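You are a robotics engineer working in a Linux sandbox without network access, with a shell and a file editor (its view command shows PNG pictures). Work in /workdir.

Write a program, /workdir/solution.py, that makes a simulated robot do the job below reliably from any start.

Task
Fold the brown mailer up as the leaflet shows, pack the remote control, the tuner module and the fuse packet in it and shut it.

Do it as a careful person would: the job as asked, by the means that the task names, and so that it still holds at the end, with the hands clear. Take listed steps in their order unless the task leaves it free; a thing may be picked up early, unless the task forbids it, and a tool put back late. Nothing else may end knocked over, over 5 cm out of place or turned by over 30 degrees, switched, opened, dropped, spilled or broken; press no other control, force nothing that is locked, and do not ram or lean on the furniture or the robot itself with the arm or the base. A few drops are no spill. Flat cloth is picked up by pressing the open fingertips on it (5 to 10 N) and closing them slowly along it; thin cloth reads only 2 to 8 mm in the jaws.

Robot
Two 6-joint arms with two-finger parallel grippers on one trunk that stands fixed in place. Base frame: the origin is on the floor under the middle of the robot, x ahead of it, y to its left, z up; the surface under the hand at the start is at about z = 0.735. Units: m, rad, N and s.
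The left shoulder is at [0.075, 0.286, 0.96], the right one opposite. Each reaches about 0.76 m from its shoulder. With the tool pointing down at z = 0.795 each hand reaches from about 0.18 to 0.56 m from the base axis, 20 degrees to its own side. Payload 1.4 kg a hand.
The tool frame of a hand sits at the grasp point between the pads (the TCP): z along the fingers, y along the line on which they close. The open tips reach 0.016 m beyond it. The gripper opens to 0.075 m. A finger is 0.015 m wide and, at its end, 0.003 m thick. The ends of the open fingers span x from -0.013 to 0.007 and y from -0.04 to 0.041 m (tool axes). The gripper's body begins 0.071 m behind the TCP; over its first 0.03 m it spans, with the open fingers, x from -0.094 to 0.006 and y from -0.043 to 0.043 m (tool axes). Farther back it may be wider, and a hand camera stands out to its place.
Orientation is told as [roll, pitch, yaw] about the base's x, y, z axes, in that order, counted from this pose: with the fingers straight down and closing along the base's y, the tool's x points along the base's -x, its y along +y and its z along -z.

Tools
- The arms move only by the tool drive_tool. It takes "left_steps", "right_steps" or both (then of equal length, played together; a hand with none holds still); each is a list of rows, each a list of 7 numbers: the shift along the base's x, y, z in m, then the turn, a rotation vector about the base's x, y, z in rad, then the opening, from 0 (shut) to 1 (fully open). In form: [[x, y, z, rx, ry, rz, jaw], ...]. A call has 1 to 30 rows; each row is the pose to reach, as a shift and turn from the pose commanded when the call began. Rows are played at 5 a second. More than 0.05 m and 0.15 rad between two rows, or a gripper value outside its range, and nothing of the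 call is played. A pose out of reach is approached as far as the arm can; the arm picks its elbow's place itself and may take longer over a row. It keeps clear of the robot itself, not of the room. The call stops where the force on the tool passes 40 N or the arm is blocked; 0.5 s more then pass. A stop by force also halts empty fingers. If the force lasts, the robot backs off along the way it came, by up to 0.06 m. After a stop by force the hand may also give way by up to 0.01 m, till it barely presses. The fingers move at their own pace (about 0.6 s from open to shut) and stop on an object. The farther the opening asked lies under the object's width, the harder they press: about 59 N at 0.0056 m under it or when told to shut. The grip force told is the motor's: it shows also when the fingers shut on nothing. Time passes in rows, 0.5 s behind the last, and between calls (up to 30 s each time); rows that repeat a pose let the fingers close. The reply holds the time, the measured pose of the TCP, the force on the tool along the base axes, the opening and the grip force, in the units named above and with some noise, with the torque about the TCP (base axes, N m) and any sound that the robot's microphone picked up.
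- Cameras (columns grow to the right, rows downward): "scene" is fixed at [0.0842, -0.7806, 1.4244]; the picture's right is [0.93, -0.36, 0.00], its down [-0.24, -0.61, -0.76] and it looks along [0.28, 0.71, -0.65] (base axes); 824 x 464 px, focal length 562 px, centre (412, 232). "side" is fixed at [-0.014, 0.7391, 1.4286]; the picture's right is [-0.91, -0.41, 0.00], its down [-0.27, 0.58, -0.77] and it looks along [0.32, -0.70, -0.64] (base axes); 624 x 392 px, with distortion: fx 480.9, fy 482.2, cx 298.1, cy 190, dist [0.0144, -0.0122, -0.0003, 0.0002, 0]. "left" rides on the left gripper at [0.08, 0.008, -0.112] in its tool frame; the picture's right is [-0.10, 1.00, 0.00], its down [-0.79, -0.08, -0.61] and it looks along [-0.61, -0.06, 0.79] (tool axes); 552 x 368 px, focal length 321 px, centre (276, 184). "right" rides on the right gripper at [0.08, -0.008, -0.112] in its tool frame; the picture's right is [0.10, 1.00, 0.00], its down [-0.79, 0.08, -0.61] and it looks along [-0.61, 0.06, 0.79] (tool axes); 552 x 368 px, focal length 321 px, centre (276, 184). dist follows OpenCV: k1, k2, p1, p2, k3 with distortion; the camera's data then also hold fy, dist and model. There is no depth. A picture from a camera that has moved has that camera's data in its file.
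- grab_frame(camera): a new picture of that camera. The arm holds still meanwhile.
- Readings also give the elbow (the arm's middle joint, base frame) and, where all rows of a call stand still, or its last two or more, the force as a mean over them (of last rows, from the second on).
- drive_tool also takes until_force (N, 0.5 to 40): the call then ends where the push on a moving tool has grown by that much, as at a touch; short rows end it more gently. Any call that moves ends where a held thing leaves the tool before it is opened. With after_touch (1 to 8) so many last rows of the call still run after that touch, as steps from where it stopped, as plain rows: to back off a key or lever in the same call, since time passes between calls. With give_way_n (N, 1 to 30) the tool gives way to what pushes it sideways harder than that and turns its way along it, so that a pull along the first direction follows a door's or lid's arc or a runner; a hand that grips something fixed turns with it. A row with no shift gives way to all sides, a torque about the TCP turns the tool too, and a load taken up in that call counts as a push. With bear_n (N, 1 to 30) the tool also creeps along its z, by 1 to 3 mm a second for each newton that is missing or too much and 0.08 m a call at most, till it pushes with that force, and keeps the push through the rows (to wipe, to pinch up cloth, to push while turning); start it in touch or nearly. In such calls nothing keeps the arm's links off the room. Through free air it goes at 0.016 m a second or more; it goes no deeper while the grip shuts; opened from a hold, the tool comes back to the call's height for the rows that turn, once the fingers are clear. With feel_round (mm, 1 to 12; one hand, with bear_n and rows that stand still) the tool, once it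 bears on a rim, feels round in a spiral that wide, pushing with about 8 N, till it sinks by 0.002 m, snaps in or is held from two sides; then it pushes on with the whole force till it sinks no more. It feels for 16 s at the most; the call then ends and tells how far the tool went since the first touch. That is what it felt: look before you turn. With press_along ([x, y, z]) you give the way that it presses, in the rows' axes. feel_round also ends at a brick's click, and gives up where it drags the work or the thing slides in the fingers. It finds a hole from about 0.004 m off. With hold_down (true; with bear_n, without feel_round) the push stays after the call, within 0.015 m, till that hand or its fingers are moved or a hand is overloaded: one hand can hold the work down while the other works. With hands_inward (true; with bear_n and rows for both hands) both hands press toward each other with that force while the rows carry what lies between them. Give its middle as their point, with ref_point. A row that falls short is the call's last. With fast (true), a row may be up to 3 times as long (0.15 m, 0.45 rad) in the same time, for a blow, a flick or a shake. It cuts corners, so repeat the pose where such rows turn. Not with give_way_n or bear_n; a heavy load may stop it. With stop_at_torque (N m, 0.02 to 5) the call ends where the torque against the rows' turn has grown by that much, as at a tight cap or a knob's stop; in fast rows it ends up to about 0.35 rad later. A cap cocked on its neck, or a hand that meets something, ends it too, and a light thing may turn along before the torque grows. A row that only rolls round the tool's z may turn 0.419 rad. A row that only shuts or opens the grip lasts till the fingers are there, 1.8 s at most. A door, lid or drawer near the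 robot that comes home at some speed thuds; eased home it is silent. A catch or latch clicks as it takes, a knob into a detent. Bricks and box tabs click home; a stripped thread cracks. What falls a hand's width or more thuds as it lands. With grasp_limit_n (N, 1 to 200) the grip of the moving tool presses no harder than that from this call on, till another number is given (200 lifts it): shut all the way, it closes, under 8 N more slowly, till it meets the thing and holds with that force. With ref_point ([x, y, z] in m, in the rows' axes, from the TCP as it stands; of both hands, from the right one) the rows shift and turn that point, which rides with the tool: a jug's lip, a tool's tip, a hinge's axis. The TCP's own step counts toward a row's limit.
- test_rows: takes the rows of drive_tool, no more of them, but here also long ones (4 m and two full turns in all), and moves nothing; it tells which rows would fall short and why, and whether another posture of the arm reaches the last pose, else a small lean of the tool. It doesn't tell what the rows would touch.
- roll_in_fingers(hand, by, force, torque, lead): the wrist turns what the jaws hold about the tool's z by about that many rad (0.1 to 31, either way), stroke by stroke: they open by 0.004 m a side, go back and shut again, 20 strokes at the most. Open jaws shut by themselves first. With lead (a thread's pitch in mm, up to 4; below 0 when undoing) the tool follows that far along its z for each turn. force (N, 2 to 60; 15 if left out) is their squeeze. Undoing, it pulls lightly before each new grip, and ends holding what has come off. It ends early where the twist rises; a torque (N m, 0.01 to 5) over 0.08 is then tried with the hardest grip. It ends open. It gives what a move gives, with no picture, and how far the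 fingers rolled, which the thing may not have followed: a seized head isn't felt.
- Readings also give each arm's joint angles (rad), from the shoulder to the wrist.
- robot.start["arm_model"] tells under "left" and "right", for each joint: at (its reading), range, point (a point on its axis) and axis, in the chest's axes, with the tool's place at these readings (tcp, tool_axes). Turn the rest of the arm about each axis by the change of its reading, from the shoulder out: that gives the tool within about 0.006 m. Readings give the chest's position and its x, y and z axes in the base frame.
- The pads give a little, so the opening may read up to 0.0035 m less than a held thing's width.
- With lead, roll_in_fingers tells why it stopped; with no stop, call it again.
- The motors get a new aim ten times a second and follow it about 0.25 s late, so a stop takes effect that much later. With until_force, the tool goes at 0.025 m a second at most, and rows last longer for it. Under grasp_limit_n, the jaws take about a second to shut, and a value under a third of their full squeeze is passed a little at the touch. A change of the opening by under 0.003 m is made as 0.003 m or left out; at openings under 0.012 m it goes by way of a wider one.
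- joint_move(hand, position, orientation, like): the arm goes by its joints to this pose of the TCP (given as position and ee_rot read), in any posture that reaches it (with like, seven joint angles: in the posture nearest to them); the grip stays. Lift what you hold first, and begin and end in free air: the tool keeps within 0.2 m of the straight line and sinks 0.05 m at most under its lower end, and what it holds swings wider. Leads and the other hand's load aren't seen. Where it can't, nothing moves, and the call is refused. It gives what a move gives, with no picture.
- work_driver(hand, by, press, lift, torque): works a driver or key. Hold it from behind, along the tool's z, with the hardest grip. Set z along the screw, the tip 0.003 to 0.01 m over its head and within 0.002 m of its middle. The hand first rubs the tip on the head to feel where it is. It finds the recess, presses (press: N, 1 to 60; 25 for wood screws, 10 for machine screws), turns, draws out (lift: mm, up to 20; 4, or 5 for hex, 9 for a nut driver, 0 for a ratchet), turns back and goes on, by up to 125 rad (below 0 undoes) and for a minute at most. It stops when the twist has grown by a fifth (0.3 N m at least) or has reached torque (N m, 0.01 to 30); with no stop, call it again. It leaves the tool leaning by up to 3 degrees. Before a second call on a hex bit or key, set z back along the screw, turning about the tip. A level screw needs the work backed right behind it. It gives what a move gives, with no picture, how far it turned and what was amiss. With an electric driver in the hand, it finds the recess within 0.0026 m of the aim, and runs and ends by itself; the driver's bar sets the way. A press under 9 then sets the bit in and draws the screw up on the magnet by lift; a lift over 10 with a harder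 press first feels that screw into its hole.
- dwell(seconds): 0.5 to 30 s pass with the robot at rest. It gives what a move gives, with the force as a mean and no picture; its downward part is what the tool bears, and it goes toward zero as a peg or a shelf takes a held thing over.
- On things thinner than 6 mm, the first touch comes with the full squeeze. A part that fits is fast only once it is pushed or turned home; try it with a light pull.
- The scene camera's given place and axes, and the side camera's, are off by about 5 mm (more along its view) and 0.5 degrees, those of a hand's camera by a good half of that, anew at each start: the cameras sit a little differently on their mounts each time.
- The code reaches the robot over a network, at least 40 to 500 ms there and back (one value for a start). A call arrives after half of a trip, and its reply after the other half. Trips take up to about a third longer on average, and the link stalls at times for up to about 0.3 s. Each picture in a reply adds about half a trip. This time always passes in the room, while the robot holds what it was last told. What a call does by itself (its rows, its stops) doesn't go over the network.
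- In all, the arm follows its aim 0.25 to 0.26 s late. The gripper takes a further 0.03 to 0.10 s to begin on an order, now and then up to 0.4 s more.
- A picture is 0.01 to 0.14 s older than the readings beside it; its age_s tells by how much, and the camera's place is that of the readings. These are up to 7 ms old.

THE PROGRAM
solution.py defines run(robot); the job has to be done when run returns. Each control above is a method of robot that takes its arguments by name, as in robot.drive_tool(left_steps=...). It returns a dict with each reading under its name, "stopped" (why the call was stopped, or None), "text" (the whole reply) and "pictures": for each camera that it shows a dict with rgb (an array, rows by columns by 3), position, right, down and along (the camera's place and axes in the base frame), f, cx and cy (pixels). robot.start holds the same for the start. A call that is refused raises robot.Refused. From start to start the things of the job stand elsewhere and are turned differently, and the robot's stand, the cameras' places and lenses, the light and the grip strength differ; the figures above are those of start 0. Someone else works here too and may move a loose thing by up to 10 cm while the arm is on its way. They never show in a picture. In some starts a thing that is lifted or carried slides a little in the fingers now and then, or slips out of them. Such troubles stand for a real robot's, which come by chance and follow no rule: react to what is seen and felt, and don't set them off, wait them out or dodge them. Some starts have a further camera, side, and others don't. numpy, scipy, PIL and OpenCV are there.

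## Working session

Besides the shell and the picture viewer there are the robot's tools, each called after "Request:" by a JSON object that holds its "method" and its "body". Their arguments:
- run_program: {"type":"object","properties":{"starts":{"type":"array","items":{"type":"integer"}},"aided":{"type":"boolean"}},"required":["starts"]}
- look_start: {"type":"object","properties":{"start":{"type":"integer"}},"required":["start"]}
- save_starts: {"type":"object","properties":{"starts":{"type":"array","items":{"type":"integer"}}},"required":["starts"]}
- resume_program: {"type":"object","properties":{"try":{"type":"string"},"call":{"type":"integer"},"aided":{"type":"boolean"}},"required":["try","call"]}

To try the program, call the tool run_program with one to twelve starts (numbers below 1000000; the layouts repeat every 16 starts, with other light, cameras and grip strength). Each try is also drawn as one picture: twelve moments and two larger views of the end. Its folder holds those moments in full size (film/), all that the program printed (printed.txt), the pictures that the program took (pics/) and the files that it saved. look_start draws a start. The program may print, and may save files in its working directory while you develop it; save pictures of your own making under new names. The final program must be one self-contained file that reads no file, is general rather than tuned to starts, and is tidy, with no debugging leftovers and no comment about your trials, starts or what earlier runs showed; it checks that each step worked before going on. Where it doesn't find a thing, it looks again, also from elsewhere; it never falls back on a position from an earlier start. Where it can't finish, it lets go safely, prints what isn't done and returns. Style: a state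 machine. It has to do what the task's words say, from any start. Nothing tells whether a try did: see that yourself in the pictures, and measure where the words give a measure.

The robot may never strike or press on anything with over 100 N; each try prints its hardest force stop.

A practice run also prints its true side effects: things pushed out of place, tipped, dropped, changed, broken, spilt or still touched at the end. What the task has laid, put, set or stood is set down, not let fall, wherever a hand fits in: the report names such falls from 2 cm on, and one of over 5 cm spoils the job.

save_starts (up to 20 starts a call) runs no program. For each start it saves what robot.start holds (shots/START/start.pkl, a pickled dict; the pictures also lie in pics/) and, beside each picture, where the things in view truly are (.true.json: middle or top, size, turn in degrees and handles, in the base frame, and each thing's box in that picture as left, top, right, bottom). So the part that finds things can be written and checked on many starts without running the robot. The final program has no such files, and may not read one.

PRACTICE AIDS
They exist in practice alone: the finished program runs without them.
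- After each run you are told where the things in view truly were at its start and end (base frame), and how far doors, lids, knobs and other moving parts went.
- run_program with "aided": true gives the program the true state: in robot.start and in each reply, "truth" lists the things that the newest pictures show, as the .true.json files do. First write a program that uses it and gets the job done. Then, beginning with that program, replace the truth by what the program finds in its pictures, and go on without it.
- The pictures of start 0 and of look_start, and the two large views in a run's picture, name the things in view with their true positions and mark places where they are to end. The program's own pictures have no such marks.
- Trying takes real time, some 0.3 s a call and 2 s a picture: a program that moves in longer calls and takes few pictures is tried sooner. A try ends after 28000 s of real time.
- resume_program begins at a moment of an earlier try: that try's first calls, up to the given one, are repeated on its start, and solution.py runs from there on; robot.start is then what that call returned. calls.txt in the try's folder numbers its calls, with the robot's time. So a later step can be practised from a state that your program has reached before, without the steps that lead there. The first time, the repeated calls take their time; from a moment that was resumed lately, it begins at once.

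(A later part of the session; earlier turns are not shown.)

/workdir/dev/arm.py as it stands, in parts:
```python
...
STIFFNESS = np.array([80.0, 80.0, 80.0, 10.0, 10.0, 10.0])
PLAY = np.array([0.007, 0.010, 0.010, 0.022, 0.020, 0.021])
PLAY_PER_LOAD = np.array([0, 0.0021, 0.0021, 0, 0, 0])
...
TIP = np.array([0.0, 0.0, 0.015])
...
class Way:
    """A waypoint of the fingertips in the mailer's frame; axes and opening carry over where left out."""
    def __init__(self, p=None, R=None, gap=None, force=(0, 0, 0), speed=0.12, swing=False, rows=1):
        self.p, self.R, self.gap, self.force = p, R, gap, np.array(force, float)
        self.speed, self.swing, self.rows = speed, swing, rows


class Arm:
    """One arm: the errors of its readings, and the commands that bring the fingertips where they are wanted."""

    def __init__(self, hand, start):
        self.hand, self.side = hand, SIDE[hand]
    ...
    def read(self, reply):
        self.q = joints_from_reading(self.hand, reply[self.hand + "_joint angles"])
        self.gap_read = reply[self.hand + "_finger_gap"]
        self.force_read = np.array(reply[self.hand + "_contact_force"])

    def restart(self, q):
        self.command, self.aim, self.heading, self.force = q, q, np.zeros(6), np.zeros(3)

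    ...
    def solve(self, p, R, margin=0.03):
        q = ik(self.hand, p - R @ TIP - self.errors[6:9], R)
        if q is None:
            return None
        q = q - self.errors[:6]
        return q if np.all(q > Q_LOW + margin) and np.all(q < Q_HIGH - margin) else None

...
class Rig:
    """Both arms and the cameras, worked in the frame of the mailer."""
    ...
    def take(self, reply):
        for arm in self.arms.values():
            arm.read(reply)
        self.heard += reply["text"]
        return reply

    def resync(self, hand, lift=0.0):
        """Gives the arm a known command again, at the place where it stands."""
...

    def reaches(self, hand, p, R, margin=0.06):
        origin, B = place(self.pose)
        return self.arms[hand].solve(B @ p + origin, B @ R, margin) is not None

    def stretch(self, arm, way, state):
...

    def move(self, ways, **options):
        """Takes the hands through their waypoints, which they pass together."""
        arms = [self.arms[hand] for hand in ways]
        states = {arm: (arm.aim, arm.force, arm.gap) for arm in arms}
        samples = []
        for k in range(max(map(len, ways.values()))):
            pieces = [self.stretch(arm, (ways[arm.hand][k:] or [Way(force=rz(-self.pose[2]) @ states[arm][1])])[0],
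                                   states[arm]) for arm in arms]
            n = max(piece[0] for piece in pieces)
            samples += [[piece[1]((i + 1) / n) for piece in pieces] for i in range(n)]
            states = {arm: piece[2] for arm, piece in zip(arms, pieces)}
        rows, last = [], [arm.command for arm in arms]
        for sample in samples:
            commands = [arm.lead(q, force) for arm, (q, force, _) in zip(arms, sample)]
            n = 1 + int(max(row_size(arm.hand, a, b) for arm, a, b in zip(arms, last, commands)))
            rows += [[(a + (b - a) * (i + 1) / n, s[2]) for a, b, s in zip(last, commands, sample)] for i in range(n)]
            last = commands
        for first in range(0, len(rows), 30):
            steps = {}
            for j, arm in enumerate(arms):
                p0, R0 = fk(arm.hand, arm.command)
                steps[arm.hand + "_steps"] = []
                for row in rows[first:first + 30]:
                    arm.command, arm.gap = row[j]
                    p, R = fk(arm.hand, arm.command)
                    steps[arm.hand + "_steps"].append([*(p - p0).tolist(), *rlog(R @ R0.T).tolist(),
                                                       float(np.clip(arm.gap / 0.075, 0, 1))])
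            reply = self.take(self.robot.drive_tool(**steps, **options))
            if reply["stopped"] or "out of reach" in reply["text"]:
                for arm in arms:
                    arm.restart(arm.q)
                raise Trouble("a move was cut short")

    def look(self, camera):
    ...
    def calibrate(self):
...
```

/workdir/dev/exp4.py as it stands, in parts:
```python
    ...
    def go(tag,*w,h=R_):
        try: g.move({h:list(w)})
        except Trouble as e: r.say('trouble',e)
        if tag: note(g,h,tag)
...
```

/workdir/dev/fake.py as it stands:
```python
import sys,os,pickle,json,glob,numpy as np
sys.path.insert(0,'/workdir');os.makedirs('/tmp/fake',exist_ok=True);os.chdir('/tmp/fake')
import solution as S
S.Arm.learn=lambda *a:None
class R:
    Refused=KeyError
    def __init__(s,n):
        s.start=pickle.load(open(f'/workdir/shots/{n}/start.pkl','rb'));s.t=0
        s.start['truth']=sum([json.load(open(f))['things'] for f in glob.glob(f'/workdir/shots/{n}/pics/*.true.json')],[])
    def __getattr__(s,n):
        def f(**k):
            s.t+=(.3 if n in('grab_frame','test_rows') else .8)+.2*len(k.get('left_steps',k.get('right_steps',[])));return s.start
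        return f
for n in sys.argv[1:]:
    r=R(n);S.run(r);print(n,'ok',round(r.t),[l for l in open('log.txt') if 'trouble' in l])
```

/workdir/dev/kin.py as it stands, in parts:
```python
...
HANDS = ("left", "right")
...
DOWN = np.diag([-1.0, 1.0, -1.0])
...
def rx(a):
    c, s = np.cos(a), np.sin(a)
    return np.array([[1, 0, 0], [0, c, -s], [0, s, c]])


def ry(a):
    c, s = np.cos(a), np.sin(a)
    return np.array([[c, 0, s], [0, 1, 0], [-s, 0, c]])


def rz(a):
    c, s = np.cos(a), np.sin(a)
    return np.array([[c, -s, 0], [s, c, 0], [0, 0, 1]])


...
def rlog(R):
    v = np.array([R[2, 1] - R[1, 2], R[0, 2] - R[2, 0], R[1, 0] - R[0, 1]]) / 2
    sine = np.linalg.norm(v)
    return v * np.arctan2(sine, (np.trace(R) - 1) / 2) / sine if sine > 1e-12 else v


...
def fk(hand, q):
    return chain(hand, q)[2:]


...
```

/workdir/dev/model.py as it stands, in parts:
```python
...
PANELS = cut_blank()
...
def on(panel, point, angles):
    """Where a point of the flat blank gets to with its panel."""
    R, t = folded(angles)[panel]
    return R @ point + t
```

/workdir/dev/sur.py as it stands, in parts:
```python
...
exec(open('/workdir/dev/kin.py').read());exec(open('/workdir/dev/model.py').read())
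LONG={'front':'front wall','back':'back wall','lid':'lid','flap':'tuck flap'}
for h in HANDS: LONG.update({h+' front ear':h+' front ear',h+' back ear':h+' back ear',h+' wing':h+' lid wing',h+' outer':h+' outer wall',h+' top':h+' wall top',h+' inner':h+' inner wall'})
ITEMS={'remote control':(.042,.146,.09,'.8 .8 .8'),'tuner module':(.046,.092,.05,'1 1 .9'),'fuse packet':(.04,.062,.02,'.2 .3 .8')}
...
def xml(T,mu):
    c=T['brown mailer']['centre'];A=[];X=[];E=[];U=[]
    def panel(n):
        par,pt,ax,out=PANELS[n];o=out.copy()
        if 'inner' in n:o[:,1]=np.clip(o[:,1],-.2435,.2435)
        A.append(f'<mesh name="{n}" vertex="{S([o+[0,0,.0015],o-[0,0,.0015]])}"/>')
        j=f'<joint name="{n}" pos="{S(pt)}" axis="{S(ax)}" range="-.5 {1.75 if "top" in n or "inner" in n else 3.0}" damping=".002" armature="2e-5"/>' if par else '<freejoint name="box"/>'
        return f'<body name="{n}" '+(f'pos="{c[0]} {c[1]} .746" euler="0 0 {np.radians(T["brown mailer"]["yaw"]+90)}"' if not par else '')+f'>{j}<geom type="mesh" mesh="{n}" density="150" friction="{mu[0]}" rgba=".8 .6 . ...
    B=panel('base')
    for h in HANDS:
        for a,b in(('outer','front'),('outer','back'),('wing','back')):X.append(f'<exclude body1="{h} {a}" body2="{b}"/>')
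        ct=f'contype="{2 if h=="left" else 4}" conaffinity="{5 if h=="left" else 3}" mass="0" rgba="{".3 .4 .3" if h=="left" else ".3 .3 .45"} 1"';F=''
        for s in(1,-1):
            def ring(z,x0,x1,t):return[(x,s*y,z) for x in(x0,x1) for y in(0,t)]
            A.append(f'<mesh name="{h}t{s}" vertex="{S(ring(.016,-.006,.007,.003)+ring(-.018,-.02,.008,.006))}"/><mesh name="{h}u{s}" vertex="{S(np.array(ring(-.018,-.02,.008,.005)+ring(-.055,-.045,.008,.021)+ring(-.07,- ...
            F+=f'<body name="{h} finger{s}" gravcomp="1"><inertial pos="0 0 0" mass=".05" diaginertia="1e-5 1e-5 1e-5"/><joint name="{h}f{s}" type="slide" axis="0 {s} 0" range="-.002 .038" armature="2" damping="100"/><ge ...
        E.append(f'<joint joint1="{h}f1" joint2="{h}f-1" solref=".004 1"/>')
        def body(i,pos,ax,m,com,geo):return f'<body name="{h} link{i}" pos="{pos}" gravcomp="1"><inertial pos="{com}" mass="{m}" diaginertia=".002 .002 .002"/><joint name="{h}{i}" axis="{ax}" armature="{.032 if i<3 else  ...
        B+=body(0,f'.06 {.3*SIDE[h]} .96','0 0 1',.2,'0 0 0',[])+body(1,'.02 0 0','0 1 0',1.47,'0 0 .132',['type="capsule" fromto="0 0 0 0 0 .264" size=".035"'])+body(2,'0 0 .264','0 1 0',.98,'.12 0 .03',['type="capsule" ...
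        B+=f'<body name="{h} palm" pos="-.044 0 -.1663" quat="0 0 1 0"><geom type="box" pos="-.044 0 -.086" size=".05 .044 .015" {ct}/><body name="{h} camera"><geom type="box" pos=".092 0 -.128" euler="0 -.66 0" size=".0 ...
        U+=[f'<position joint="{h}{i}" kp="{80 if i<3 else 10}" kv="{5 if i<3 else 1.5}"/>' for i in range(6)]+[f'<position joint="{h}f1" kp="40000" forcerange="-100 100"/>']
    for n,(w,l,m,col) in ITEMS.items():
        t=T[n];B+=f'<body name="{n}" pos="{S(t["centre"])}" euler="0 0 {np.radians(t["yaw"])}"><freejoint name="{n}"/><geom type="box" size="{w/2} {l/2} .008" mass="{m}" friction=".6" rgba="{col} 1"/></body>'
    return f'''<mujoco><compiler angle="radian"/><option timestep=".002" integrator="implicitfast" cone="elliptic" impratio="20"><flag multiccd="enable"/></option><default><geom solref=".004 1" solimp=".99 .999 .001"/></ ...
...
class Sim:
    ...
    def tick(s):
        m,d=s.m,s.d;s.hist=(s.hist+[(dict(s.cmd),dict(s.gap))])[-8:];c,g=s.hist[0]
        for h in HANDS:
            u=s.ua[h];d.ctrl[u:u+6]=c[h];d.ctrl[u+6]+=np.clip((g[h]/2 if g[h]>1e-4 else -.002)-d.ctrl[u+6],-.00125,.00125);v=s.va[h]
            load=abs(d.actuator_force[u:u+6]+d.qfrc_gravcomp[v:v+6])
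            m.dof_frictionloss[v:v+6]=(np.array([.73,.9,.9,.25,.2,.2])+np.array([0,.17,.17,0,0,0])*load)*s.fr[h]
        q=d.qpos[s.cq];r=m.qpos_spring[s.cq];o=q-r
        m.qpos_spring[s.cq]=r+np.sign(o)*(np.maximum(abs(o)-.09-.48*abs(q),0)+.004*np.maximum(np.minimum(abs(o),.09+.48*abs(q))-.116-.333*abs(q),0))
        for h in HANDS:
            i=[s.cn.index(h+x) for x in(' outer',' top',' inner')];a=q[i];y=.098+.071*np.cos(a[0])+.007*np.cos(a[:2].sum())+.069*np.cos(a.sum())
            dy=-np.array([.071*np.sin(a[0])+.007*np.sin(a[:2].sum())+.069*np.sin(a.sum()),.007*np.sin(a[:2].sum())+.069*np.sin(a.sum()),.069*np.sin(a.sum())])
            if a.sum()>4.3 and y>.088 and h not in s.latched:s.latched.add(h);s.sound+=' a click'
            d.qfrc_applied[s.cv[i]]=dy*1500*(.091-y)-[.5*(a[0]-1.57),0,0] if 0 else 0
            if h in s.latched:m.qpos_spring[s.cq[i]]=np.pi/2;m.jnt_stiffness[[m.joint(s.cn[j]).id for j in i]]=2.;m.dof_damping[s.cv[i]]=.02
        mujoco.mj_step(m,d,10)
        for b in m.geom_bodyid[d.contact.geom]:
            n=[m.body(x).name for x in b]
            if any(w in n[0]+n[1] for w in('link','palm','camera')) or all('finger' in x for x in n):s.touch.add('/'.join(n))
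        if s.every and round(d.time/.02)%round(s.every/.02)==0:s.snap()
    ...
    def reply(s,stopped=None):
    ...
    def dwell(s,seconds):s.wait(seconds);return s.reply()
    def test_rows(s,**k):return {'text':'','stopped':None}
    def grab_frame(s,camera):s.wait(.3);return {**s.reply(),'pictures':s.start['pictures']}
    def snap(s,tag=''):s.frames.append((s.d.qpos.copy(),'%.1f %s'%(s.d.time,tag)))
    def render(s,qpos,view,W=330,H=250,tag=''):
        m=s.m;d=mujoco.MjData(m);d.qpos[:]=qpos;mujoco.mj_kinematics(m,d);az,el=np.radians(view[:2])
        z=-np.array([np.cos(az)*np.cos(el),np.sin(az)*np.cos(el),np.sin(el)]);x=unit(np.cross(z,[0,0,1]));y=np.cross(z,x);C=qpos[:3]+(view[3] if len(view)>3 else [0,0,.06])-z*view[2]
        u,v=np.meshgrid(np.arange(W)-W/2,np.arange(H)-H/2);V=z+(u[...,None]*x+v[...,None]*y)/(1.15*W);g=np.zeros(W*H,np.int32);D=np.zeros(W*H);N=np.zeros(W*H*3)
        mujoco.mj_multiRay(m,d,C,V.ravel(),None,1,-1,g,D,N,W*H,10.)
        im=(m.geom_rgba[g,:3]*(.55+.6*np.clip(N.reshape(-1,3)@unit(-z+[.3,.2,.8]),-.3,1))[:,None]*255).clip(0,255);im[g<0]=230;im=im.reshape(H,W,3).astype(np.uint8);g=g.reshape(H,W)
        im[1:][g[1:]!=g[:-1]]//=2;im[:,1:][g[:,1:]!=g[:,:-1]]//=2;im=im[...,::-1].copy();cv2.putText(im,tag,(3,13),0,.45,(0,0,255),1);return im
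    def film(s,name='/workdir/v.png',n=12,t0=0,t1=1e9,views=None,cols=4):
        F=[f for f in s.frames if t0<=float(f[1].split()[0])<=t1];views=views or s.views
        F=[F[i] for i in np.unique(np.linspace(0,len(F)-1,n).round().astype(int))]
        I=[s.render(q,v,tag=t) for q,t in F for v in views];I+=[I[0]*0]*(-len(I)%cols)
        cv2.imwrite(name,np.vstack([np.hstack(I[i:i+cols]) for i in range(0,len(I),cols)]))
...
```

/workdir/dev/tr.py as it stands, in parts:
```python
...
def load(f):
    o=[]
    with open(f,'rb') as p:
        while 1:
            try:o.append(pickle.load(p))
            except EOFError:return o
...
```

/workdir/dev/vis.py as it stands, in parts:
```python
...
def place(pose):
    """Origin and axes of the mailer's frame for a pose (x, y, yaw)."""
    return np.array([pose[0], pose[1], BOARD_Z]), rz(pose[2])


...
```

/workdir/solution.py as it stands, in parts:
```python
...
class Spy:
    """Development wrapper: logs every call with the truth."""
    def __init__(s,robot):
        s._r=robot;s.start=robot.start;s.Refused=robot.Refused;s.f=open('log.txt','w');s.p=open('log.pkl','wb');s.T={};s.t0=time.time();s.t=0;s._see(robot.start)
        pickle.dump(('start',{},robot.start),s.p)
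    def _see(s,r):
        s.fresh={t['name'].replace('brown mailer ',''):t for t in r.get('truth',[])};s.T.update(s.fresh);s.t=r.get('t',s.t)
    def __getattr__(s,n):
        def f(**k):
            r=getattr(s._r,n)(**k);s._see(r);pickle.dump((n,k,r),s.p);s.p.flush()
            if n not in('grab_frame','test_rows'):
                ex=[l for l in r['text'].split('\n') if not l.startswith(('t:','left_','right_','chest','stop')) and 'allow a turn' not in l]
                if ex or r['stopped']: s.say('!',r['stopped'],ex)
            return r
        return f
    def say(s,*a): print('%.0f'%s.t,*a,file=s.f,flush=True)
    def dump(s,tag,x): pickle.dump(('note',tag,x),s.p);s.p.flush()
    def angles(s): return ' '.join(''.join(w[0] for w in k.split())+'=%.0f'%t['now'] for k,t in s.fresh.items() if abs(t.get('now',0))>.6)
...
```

```bash
cd /workdir/dev; python3 - <<'E'
import re
s=open('sur.py').read()
s=s.replace('''['type="capsule" fromto="0 0 0 0 0 .264" size=".035"']''','''['type="capsule" group="3" fromto="0 0 0 0 0 .264" size=".035"']''').replace('''['type="capsule" fromto=".04 0 .06''','''['type="capsule" group="3" fromto=".04 0 .06''')
s=s.replace("V.ravel(),None,1","V.ravel(),np.array([1,1,1,0,0,0],np.uint8),1")
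s=s.replace("            dy=-np.array([.071*np.sin(a[0])+.007*np.sin(a[:2].sum())+.069*np.sin(a.sum()),.007*np.sin(a[:2].sum())+.069*np.sin(a.sum()),.069*np.sin(a.sum())])\n","").replace("            d.qfrc_applied[s.cv[i]]=dy*1500*(.091-y)-[.5*(a[0]-1.57),0,0] if 0 else 0\n","")
open('sur.py','w').write(s)
s=open('arm.py').read()
s=s.replace('''        self.speed, self.swing, self.rows = speed, swing, rows
''','''        self.speed, self.swing, self.rows = speed, swing, rows

    def mirrored(self):
        m = np.array([1, -1, 1])
        return Way(None if self.p is None else self.p * m, None if self.R is None else self.R * np.outer(m, m),
                   self.gap, self.force * m, self.speed, self.swing, self.rows)
''')
s=s.replace('''    def move(self, ways, **options):
        """Takes the hands through their waypoints, which they pass together."""
''','''    def go(self, hands, *ways, **options):
        """Takes one hand or both through waypoints that are written for the left hand."""
        hands = [hands] if hands in HANDS else hands
        self.move({hand: [way if hand == "left" else way.mirrored() for way in ways] for hand in hands}, **options)

    def move(self, ways, **options):
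        """Takes the hands through their waypoints, which they pass together."""
''')
s=s.replace('''            last = commands
        for first''','''            last = commands
        rows.append(rows[-1])
        for first''')
s=s.replace('''                for arm in arms:
                    arm.restart(arm.q)''','''                for arm in self.arms.values() if reply["stopped"] else arms:
                    arm.restart(arm.q)''')
s=s.replace('''    def reaches(self, hand, p, R, margin=0.06):
        origin, B = place(self.pose)
        return self.arms[hand].solve(B @ p + origin, B @ R, margin) is not None
''','''    def reaches(self, hand, *ways):
        origin, B = place(self.pose)
        ways = [way if hand == "left" else way.mirrored() for way in ways]
        return all(self.arms[hand].solve(B @ way.p + origin, B @ way.R, 0.06) is not None for way in ways)
''')
s=s.replace("PLAY = np.array([0.007, 0.010, 0.010, 0.022, 0.020, 0.021])","PLAY = np.array([0.007, 0.009, 0.009, 0.023, 0.018, 0.018])")
open('arm.py','w').write(s)
E
cat > ops.py <<'E'


# ---------------------------------------------------------------- the job
X, Y, Z = np.eye(3)
OTHER = {"left": "right", "right": "left"}
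WORK_X = 0.41


def across(out=0.0, pitch=0.0):
    """Left tool axes, closing along y, camera toward the robot; the hand leans outward and toward the robot."""
    return rx(-np.radians(out)) @ ry(-np.radians(pitch)) @ DOWN


def along(out=0.0, pitch=0.0):
    """Left tool axes, closing along x, camera outward; the hand leans outward and toward the robot."""
    return ry(-np.radians(pitch)) @ rx(-np.radians(out)) @ rz(-np.pi / 2) @ DOWN


def at(x, y, z):
    return np.array([x, y, z]) / 1000


def sole(R):
    """How far the lowest corner of the shut fingertips lies under their middle."""
    return -min((R @ at(x, y, 1))[2] for x in (-6, 7) for y in (-3, 3)) * Z


class Job:
    def __init__(self, rig):
        self.rig, self.go = rig, rig.go
        self.angles = dict.fromkeys(PANELS, 0.0)

    def park(self, hands, rise=60):
        hands = [hands] if hands in HANDS else hands
        ways = {}
        for hand in hands:
            p, R = self.rig.at(hand, True)
            rest = Way(at(-30, 200, 130), rz(-0.7) @ across(15, 15), speed=0.25, swing=True)
            ways[hand] = [Way(p - R[:, 2] * rise / 1000, speed=0.15), rest if hand == "left" else rest.mirrored()]
        self.rig.move(ways)

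    def hold(self, hand, x, y):
        R = along(28)
        p = at(x, y, 3) + sole(R)
        self.go(hand, Way(p + 0.07 * Z, R, 0.07, speed=0.25, swing=True), Way(p + 0.012 * Z), Way(p, speed=0.05),
                Way(force=-14 * Z, rows=2))

    def pry(self, hands, hinge, inward, length, R, top=50, push=3.5):
        """Lifts a flat panel by pushing on its edge, so that it keeps a slope that a finger gets under."""
        def edge(angle):
            return hinge + length * (Z * np.sin(angle) - inward * np.cos(angle)) - 0.002 * inward + sole(R)

        start = edge(0) - 0.012 * inward
        self.go(hands, Way(start + 0.04 * Z, R, 0, speed=0.25, swing=True), Way(start + 0.01 * Z),
                Way(start, force=-1.5 * Z, speed=0.05), Way(edge(0), force=-1.5 * Z + 1.5 * inward, speed=0.04),
                Way(force=push * inward - Z),
                *[Way(edge(a), force=push * (inward * np.cos(a) - Z * np.sin(a)) + 0.7 * Z, speed=0.05)
                  for a in np.radians(np.linspace(0, top, 6))],
                Way(edge(np.radians(top)) - 0.012 * inward), Way(edge(0.45) - 0.018 * inward))

    def front_wall(self):
        holder = "left" if self.rig.pose[1] > 0 else "right"
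        hand = OTHER[holder]
        self.hold(holder, 66, 62)
        self.pry(hand, at(-56.5, 28, 0), X, 0.0705, along(0, -15))
        self.see()
        self.overfold_front(hand, 168)
        self.see()

    def overfold_front(self, hand, peak):
        start = self.angles["front"]
        edge = [on("front", at(-127, 40, 0), {"front": a}) - at(5, 0, 16) for a in np.linspace(start, 75, 4)]
        edge[0][2] = max(edge[0][2], 0.008)
        face = [Way(on("front", at(-112, 45, -3), {"front": a}), along(28, 8)) for a in np.linspace(100, peak, 4)]
        self.go(hand, Way(edge[0] - 0.012 * X, along(8)), Way(edge[0], speed=0.06),
                *[Way(p, along(12 + 4 * i), force=1.5 * X, speed=0.08) for i, p in enumerate(edge[1:])], *face,
                Way(force=-3 * Z, rows=5), *face[-2::-1], Way(at(-80, 50, 62)), Way(at(-85, 110, 90)))

    def front_ear(self, hand):
        R = along(28)

        def pin(x, y, gap):
            return Way(at(x - gap / 2, y, 28), R, gap / 1000, speed=0.08)

        self.go(hand, Way(at(-90, 135, 60), R, 0, speed=0.25, swing=True), pin(-78, 133, 0), pin(-50, 132, 0),
                pin(-30, 121, 0), pin(-21, 106, 64), pin(-21, 84, 64), pin(-28, 68, 52), pin(-40, 60, 32),
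                pin(-52, 60, 8), Way(rows=5), pin(-36, 62, 44), pin(-22, 82, 60), pin(-22, 112, 60))
        self.see()

    def back_ears(self, hands):
        pitch = next(p for p in range(0, 41, 5)
                     if all(self.rig.reaches(hand, Way(at(105, 110, 0), across(-15, p))) for hand in hands))
        self.pry(hands, at(86, 95, 0), -Y, 0.051, across(-15, pitch), 55, 3)
        self.see()

        def face(angle, off=3):
            return Way(on("left back ear", at(86, 134, -off), {"left back ear": angle}), speed=0.09)

        R = across(38, pitch)
        self.go(hands, Way(at(86, 158, 4) + sole(R), R), Way(at(86, 139, 4) + sole(R), speed=0.06),
                *[face(a) for a in np.linspace(30, 172, 7)], Way(force=-3 * Z, rows=5),
                *[face(a, 6) for a in (150, 120, 90, 65)])
        self.see()

    def ear_grip(self, wall, slant, back=0.0, out=10, **more):
        """Waypoint of a hand on a back ear, with the fingers at a slant to the back wall's normal."""
        R = ry(-np.radians(wall)) @ across(out, -slant)
        p = on("left back ear", at(94, 117, 1.5), {"back": wall, "left back ear": 90 - out})
        return Way(p - back * R[:, 2], R, **more)

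    def raise_back(self, keeper):
        rig, grip = self.rig, self.ear_grip
        slant = next(s for s in range(5, -41, -5)
                     if all(rig.reaches(hand, Way(grip(0, s).p + 0.02 * X, grip(0, s).R)) for hand in HANDS))
        wall = 50 + min(slant, 0) / 2
        self.go(HANDS, Way(at(86, 125, 70)), grip(0, slant, 0.045, gap=0.045), grip(0, slant, speed=0.08), Way(gap=0, rows=4),
                *[grip(a, slant, force=-Z) for a in np.linspace(0, wall, 6)[1:]])
        self.see()
        rig.pose = np.array([WORK_X, rig.pose[1], 0.0])
        self.go(HANDS, grip(wall, slant, speed=0.08))
        self.go(keeper, Way(gap=0.03, rows=2), grip(wall, 38), Way(gap=0, rows=4))
        self.go(OTHER[keeper], Way(gap=0.03, rows=2))
        self.park(OTHER[keeper])
        self.go(keeper, *[grip(a, 38, out=o, force=-Z) for a, o in zip(np.linspace(wall, 89, 5)[1:], (8, 6, 4, 2))],
                Way(force=-7 * Z, rows=2))
        self.see()

    def roll_side(self, hand):
        self.pry(hand, at(0, 173, 0), -Y, 0.071, across(-15), 55, 2.5)
        self.see()

        def corner(outer, bend, pitch, low=None, gap=0.0):
            angles = {"left outer": outer, "left top": bend / 2, "left inner": bend / 2}
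            upper = on("left inner", at(-8, 226, -3), angles)
            if low is None:
                R = across(50, pitch)
                return Way(upper + R[:, 1] * gap / 2, R, gap, speed=0.08)
            span = on("left outer", at(-8, 98 + low, 0), angles) - upper
            return Way(upper + span / 2, across(np.degrees(np.arctan2(-span[2], span[1])), pitch), np.linalg.norm(span),
                       speed=0.05)

        self.go(hand, Way(at(-8, 256, 9), across(50)), Way(at(-8, 228, 9), speed=0.06),
                corner(12, 28, 0), corner(24, 38, 5, gap=0.02), corner(36, 52, 12, gap=0.05), corner(47, 70, 20, gap=0.062),
                corner(57, 90, 26, 60), corner(74, 90, 28, 58), corner(89, 92, 28, 56), corner(89, 115, 28, 48),
                corner(89, 138, 28, 37), corner(89, 158, 28, 28), Way(at(-8, 94.5, 24), across(0, 28), 0.012, rows=2),
                Way(gap=0, rows=4))
        self.see()
        self.go(hand, Way(force=-6 * Z))
E
cat > dbg.py <<'E'


import pickle,time
SHORT={'front wall':'front','back wall':'back','lid':'lid','tuck flap':'flap'}
for h in HANDS: SHORT.update({h+' front ear':h+' front ear',h+' back ear':h+' back ear',h+' lid wing':h+' wing',h+' outer wall':h+' outer',h+' wall top':h+' top',h+' inner wall':h+' inner'})
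class Spy:
    """Development wrapper: logs every call with the truth."""
    def __init__(s,robot,f=None):
        s._r=robot;s.start=robot.start;s.Refused=robot.Refused;s.f=f or open('log.txt','w');s.p=None if f else open('log.pkl','wb');s.T={};s.t=0;s._see(robot.start);s.shown={}
        s._d('start',{},robot.start)
    def _d(s,*x):
        if s.p: pickle.dump(x,s.p);s.p.flush()
    def _see(s,r):
        s.fresh={SHORT.get(t['name'].replace('brown mailer ',''),t['name']):t for t in r.get('truth',[])};s.T.update(s.fresh);s.t=r.get('t',s.t)
    def __getattr__(s,n):
        def f(**k):
            r=getattr(s._r,n)(**k);s._see(r);s._d(n,k,r)
            if n not in('grab_frame','test_rows'):
                ex=[l for l in r['text'].split('\n') if not l.startswith(('t:','left_','right_','chest','stop')) and 'allow a turn' not in l]
                if ex or r['stopped']: s.say('!',r['stopped'] or '',*ex)
            return r
        return f
    def say(s,*a): print('%.0f'%s.t,*a,file=s.f,flush=True)
    def dump(s,tag,x): s._d('note',tag,x)
    def angles(s):
        o=[]
        for k,t in s.T.items():
            if 'now' in t and abs(t['now']-s.shown.get(k,0))>2.5: s.shown[k]=t['now'];o.append((''.join(w[0] for w in k.split()) if ' ' in k else k)+'=%.0f'%t['now'])
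        return ' '.join(o)
    def pose(s): b=s.T['brown mailer'];return np.array([*b['centre'][:2],np.radians((b['yaw']+180)%180-90)])
def mm(v): return '('+','.join('%.0f'%(x*1e3) for x in v)+')'
def note(g,tag):
    r=g.robot;p=r.pose();b=r.T['brown mailer']
    r.say(tag,*[h[0]+mm(g.at(h)[0]-g.at(h,True)[0])+'F'+mm(g.arms[h].force_read/1e3) for h in HANDS],mm([*p[:2],b['centre'][2]-.747]),'%.0f'%np.degrees(p[2]),r.angles())
E
cat > st.py <<'E'
"""Runs the steps in the surrogate."""
from sur import *
import inspect,copy
for f in('vis','arm','ops','dbg'):exec(compile(open(f'/workdir/dev/{f}.py').read(),f,'exec'))
class J(Job):
    noise=0
    def see(s,*a,**k):
        r=s.rig.robot;g=s.rig;N=r._r.rng.standard_normal
        g.pose=r.pose()+s.noise*N(3)*[1e-3,1e-3,.005];s.angles.update({k:t['now']+s.noise*N() for k,t in r.T.items() if 'now' in t});note(g,inspect.stack()[1].function)
def setup(n=0,noise=0,out=sys.stdout,**k):
    sim=Sim(n,**k);sim.every=.2;g=Rig(Spy(sim,out));j=J(g);j.noise=noise;g.pose=g.robot.pose()
    for h,a in g.arms.items():a.errors[6:9]=noise*1e-3*sim.rng.standard_normal(3);g.resync(h)
    j.park(HANDS,0)
    return sim,g,j
E
cat > s1.py <<'E'
from st import *
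sim,g,j=setup(int(sys.argv[1]))
try:
    H='left' if g.pose[1]>0 else 'right';W=OTHER[H]
    j.front_wall();j.front_ear(W);j.park(HANDS);j.hold(W,20,30);j.front_ear(H);j.park(HANDS)
    j.back_ears(HANDS);j.raise_back('left');j.roll_side('right')
    j.go('left',Way(gap=.03,rows=2));j.park('left');j.see();j.roll_side('left')
finally: pickle.dump(sim.frames,open('/tmp/frames.pkl','wb'))
E
cat > film.py <<'E'
from sur import *
s=Sim(int(os.environ.get('N',8)));s.frames=pickle.load(open('/tmp/frames.pkl','rb'));a=sys.argv
s.film(t0=float(a[1]),t1=float(a[2]),n=int(a[3]),views=eval(a[4]) if len(a)>4 else [(-140,30,.5)])
E
time python3 s1.py 8
```

```text
15 front_wall l(-5,1,-0)F(-3,1,17) r(-2,-1,-3)F(0,0,0) (360,5,0) 0 front=17
22 front_wall l(-4,1,-0)F(-2,1,16) r(-3,-2,-3)F(0,0,0) (361,5,0) 0 front=69 lfe=-13 rfe=-13
28 front_ear l(-4,1,-0)F(-2,0,14) r(-4,-2,-4)F(0,0,0) (361,5,0) 0 rfe=89
44 front_ear l(-1,1,-2)F(0,0,0) r(-4,-1,-0)F(-3,-2,22) (360,5,0) 0 lfe=89
53 back_ears l(-1,2,-3)F(0,0,0) r(-3,-2,-6)F(0,0,0) (360,7,0) 0 lbe=21 rbe=20
59 back_ears l(-1,2,-3)F(0,0,0) r(-2,-2,-2)F(0,0,0) (363,8,0) 0 lbe=91 rbe=90
66 raise_back l(-4,-2,-4)F(-3,29,0) r(-4,2,-4)F(3,-36,-0) (350,8,4) 0 back=44 lid=-6 lbe=79 rbe=80
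78 raise_back l(-12,1,-10)F(-1,0,10) r(-1,-1,-0)F(0,0,0) (384,12,0) -3 back=91 lid=0 lbe=90 rbe=90
85 !  TOUCH {'right palm/right wing'}
85 roll_side l(-11,1,-10)F(-1,0,6) r(-2,-2,-2)F(0,0,0) (385,12,0) -3 rt=5 ri=12
95 !  sound: a click
95 roll_side l(-10,2,-11)F(-4,-2,18) r(3,-1,6)F(1,15,-3) (386,12,0) -2 ro=89 rt=75 ri=106
102 <module> l(-1,1,-2)F(0,0,0) r(-1,-3,1)F(1,1,3) (384,10,0) -3 front=65
109 !  TOUCH {'left palm/left wing'}
109 roll_side l(-3,2,-3)F(0,0,0) r(-3,-4,-2)F(-0,-1,3) (383,8,0) -3 
119 roll_side l(-2,1,-2)F(-2,-3,2) r(-7,-5,-4)F(-1,2,5) (378,8,1) -2 
real	0m19.833s
user	0m19.943s
sys	0m0.048s
```

```bash
cd /workdir/dev; python3 film.py 16.5 21 8 "[(-100,15,.42),(170,25,.5)]"
```

```text
(no output)
```

View /workdir/v.png

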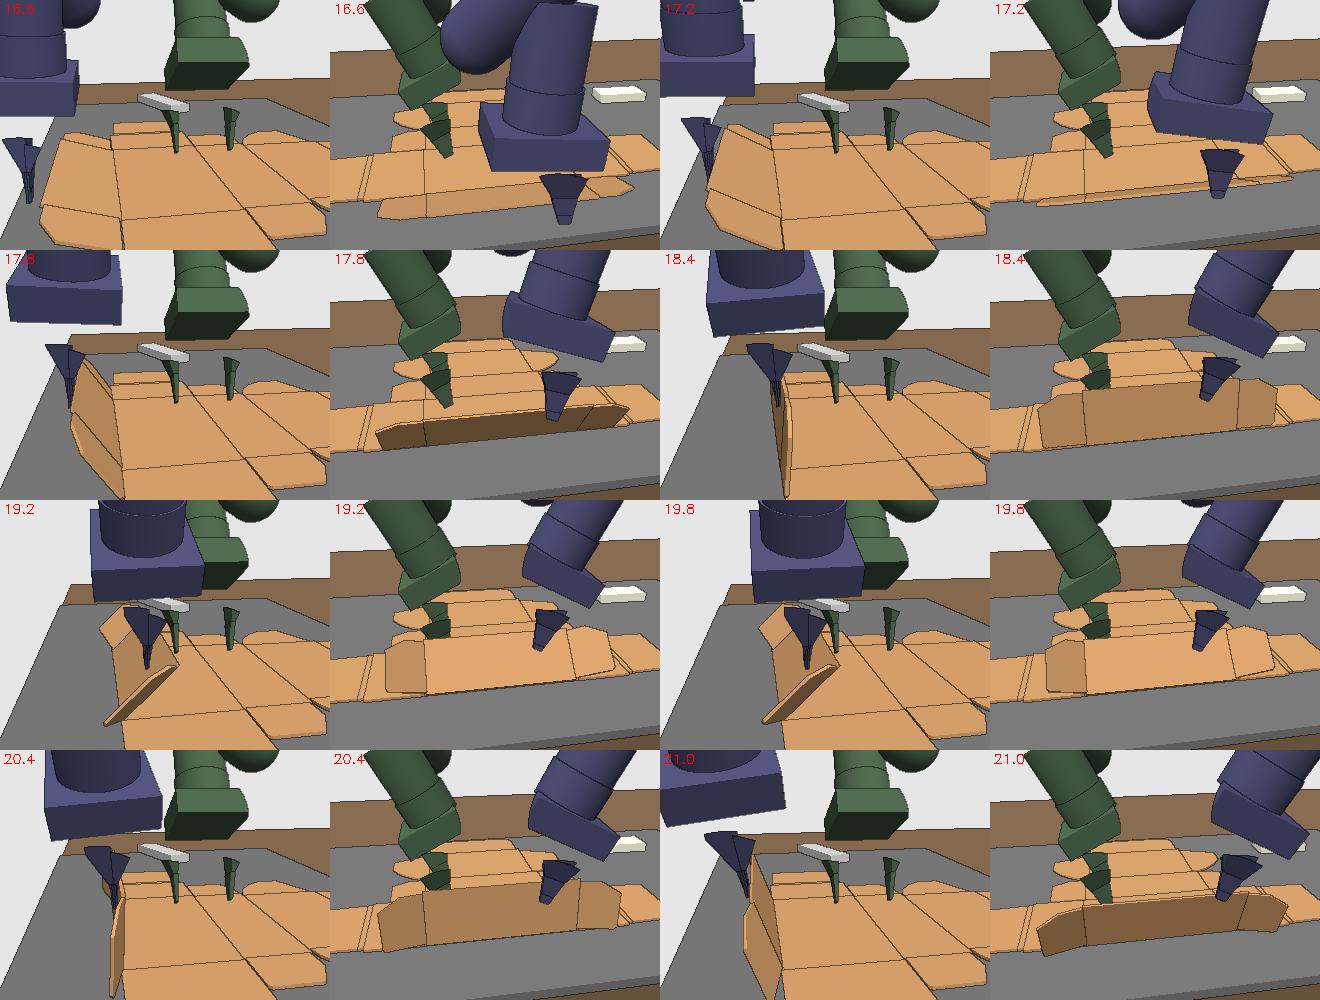

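```bash
cd /workdir/dev; sed -i 's/self.pry(hand, at(0, 173, 0), -Y, 0.071, across(-15), 55, 2.5)/self.pry(hand, at(-6, 173, 0), -Y, 0.071, across(-15, 26), 55, 3)/' ops.py
cat > real.py <<'E'


import inspect
class J(Job):
    cams=('scene','left','right')
    def see(s,*a,**k):
        r=s.rig.robot;g=s.rig
        V={c:g.look(c) for c in s.cams}
        g.pose=r.pose()+s.offset;s.angles.update({k:t['now'] for k,t in r.T.items() if 'now' in t});tag=inspect.stack()[1].function;note(g,tag)
        r.dump('see',dict(tag=tag,pose=g.pose,angles=dict(s.angles),cams={c:(v.C,v.R) for c,v in V.items()},arms={h:(a.q,a.heading,a.errors,a.gap_read) for h,a in g.arms.items()}))
def begin(robot):
    r=Spy(robot);g=Rig(r);j=J(g);g.calibrate();j.offset=g.pose-r.pose();r.say('offset',mm(j.offset))
    return r,g,j,tuple((r.pose()[:2]*1e3).round().astype(int))
E
cat > exp5.py <<'E'
import re,traceback
def probe(g,tag,poses):
    k={}
    for h,P in poses.items():
        p0,R0=fk(h,g.arms[h].command);k[h+'_steps']=[[*(p-R@TIP-p0),*rlog(R@R0.T),0.] for p,R in P]
    try:t=g.robot.test_rows(**k)['text']
    except Exception as e:t=str(e)
    g.robot.dump('probe',(tag,poses,t));m=re.search(r'row \d+[^)\n]*',t);g.robot.say(tag,m.group(0) if m else t[:60])
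def run(robot):
    r,g,j,key=begin(robot)
    try:
        if key==(367,-20):
            j.park(HANDS,0)
            for n,R in(('c0',across()),('c30',across(0,30)),('c55',across(0,55)),('l0',along()),('l30',along(0,30)),('l85',along(0,85))):
                for z in(.76,.82,.88):
                    probe(g,(n,z),{'left':[(np.array([.40-.008*i,.03,z]),R) for i in range(30)]})
            for n,R in(('c0',across()),('c30',across(0,30)),('c55',across(0,55)),('c30o',across(30,0)),('l0',along()),('l28o',along(28,0))):
                for x in(.34,.46):
                    W=[Way(np.array([x,.16-.005*i,.8]),R) for i in range(30)]
                    probe(g,(n,x),{'left':[(w.p,w.R) for w in W],'right':[(w.mirrored().p,w.mirrored().R) for w in W]})
            j.cams=('left',);j.back_ears(HANDS)
            face=lambda a,off=3,**k:Way(on("left back ear", at(86, 134, -off), {"left back ear": a}), speed=0.09,**k)
            for w in(8,20):
                g.go(HANDS,*[face(a) for a in(90,120,150,172)],Way(force=-3*Z));g.take(r.dwell(seconds=w));g.go(HANDS,*[face(a,6) for a in(150,120,90,65)]);j.see()
            for low in(45,0):
                g.go(HANDS,Way(at(86,120,70)),Way(at(86,66,70),across(25)),Way(at(86,66,42)),*[face(a,-6) for a in np.linspace(95,low,4)],Way(force=-3*Z*(low==0)));j.see()
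                g.go(HANDS,*[face(a,-9) for a in np.linspace(low,110,4)],Way(at(86,66,70)));j.see()
            return
        H='left' if g.pose[1]>0 else 'right';W=OTHER[H]
        j.front_wall()
        if key in((361,-5),(412,-28)):
            j.go(W,Way(at(-80,50,62)),*[Way(on("front", at(-112, 45, -3), {"front": a})) for a in(100,130,150,168)],Way(force=-8*Z,rows=3));j.see();g.take(r.dwell(seconds=4))
            j.go(W,*[Way(on("front", at(-112, 45, -3), {"front": a})) for a in(150,130,100)],Way(at(-80, 50, 62)), Way(at(-85, 110, 90)));j.see()
        j.front_ear(W);j.park(HANDS);j.hold(W,20,30);j.front_ear(H);j.park(HANDS);j.see()
        j.back_ears(HANDS);j.raise_back('left');j.roll_side('right')
        j.go('left',Way(gap=.03,rows=2));j.park('left');j.see();j.roll_side('left')
        j.go(HANDS,Way(gap=.03,rows=2));j.park(HANDS);j.see()
    except Trouble as e: r.say('trouble',e,[f.name for f in traceback.extract_tb(e.__traceback__)][1:-2]);j.see()
E
cat > build.sh <<'E'
cd /workdir/dev; cat kin.py model.py vis.py arm.py ops.py dbg.py real.py $1 > ../solution.py
E
sh build.sh exp5.py; for n in 0 1 3 10; do echo == $n; python3 s1.py $n 2>&1 | tail -7 | cut -c1-150; done; sed -i 's/^S.Arm.learn.*/S.Arm.learn=lambda *a:None/' fake.py; python3 fake.py 12 11
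```

```text
== 0
80 raise_back l(-9,-1,-10)F(-1,-1,8) r(-1,-1,-0)F(0,0,0) (385,-15,1) -3 back=91 lid=1 lbe=91 rbe=89
86 roll_side l(-9,2,-11)F(0,0,5) r(-2,-1,-2)F(0,0,0) (388,-15,0) -1 rt=3 ri=11
97 !  sound: a click
97 roll_side l(-9,3,-11)F(0,-0,8) r(3,-2,9)F(-7,-4,18) (390,-16,0) 1 front=68 lbe=88 ro=89 rt=73 ri=108
103 <module> l(-1,1,-1)F(0,0,0) r(1,-0,2)F(-4,4,20) (392,-16,0) -1 lbe=91
110 roll_side l(-3,1,-3)F(0,0,0) r(1,-1,0)F(-1,-3,9) (392,-16,0) -2 front=64 ri=105
121 roll_side l(-2,1,-3)F(-3,-2,3) r(-1,-1,-3)F(-0,-1,6) (391,-15,0) -1 rt=76
== 1
89 roll_side l(-19,12,-21)F(1,0,0) r(-2,0,-2)F(0,0,0) (392,-100,7) 5 lbe=82 lo=-4
100 roll_side l(-21,9,-21)F(1,-1,4) r(1,5,-2)F(-1,1,-3) (368,-89,7) -5 back=64 lbe=93 lo=-0 rbe=80
103 !  TOUCH {'right palm/right wing'}
106 !  TOUCH {'right palm/right wing'}
106 <module> l(-0,2,-2)F(0,0,0) r(-18,-0,-14)F(0,0,0) (334,-101,2) 2 back=67 lid=-3 lbe=70 rbe=86
113 roll_side l(-2,2,-2)F(0,0,0) r(-18,-3,-14)F(0,0,-0) (330,-107,2) 4 
124 roll_side l(-0,2,-2)F(0,0,0) r(-21,-4,-15)F(0,-0,-0) (320,-113,1) 7 back=62 rbe=90
== 3
79 raise_back l(-14,1,-10)F(-3,1,11) r(-1,-1,-2)F(0,0,0) (384,112,1) -4 back=91 lid=0 lbe=93 rbe=91 ro=-0
86 roll_side l(-13,1,-11)F(-1,1,7) r(-2,-2,-3)F(0,0,0) (385,113,0) -4 
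97 roll_side l(-12,2,-11)F(1,0,5) r(5,7,14)F(-2,0,5) (384,114,0) -5 rfe=89 rbe=97
103 <module> l(-1,1,-2)F(0,0,0) r(3,-3,7)F(1,-0,2) (384,114,0) -5 back=2 lid=-4 rfe=75 rbe=91
110 roll_side l(-3,-0,-3)F(0,0,0) r(2,-3,6)F(1,-0,2) (385,113,0) -6 lt=5 li=11
120 !  sound: a click
120 roll_side l(3,-0,3)F(-8,-2,17) r(2,-7,3)F(0,0,0) (386,112,0) -6 front=66 lo=88 lt=76 li=104
== 10
80 raise_back l(2,3,13)F(-2,7,21) r(-1,-1,-0)F(0,0,0) (414,-23,29) -2 front=63 back=69 lid=-10 lbe=88 lw=-3 rfe=89 rbe=88
87 roll_side l(4,7,0)F(1,2,7) r(-3,-1,-3)F(0,0,0) (418,-21,20) 1 back=75 ri=11
98 !  sound: a click
98 roll_side l(-9,13,-18)F(3,4,1) r(8,3,8)F(1,-9,6) (406,-18,8) 4 back=80 ro=89 rt=74 ri=106
104 <module> l(-1,1,-1)F(0,0,0) r(5,-1,-2)F(0,-1,9) (403,-23,0) 1 lid=-13
110 roll_side l(-3,2,-3)F(0,0,0) r(1,-2,-5)F(1,-1,6) (400,-24,0) 1 back=82
121 roll_side l(6,-2,3)F(0,0,1) r(0,-2,-6)F(1,-2,5) (399,-24,0) 1 
12 ok 247 []
11 ok 159 []
```

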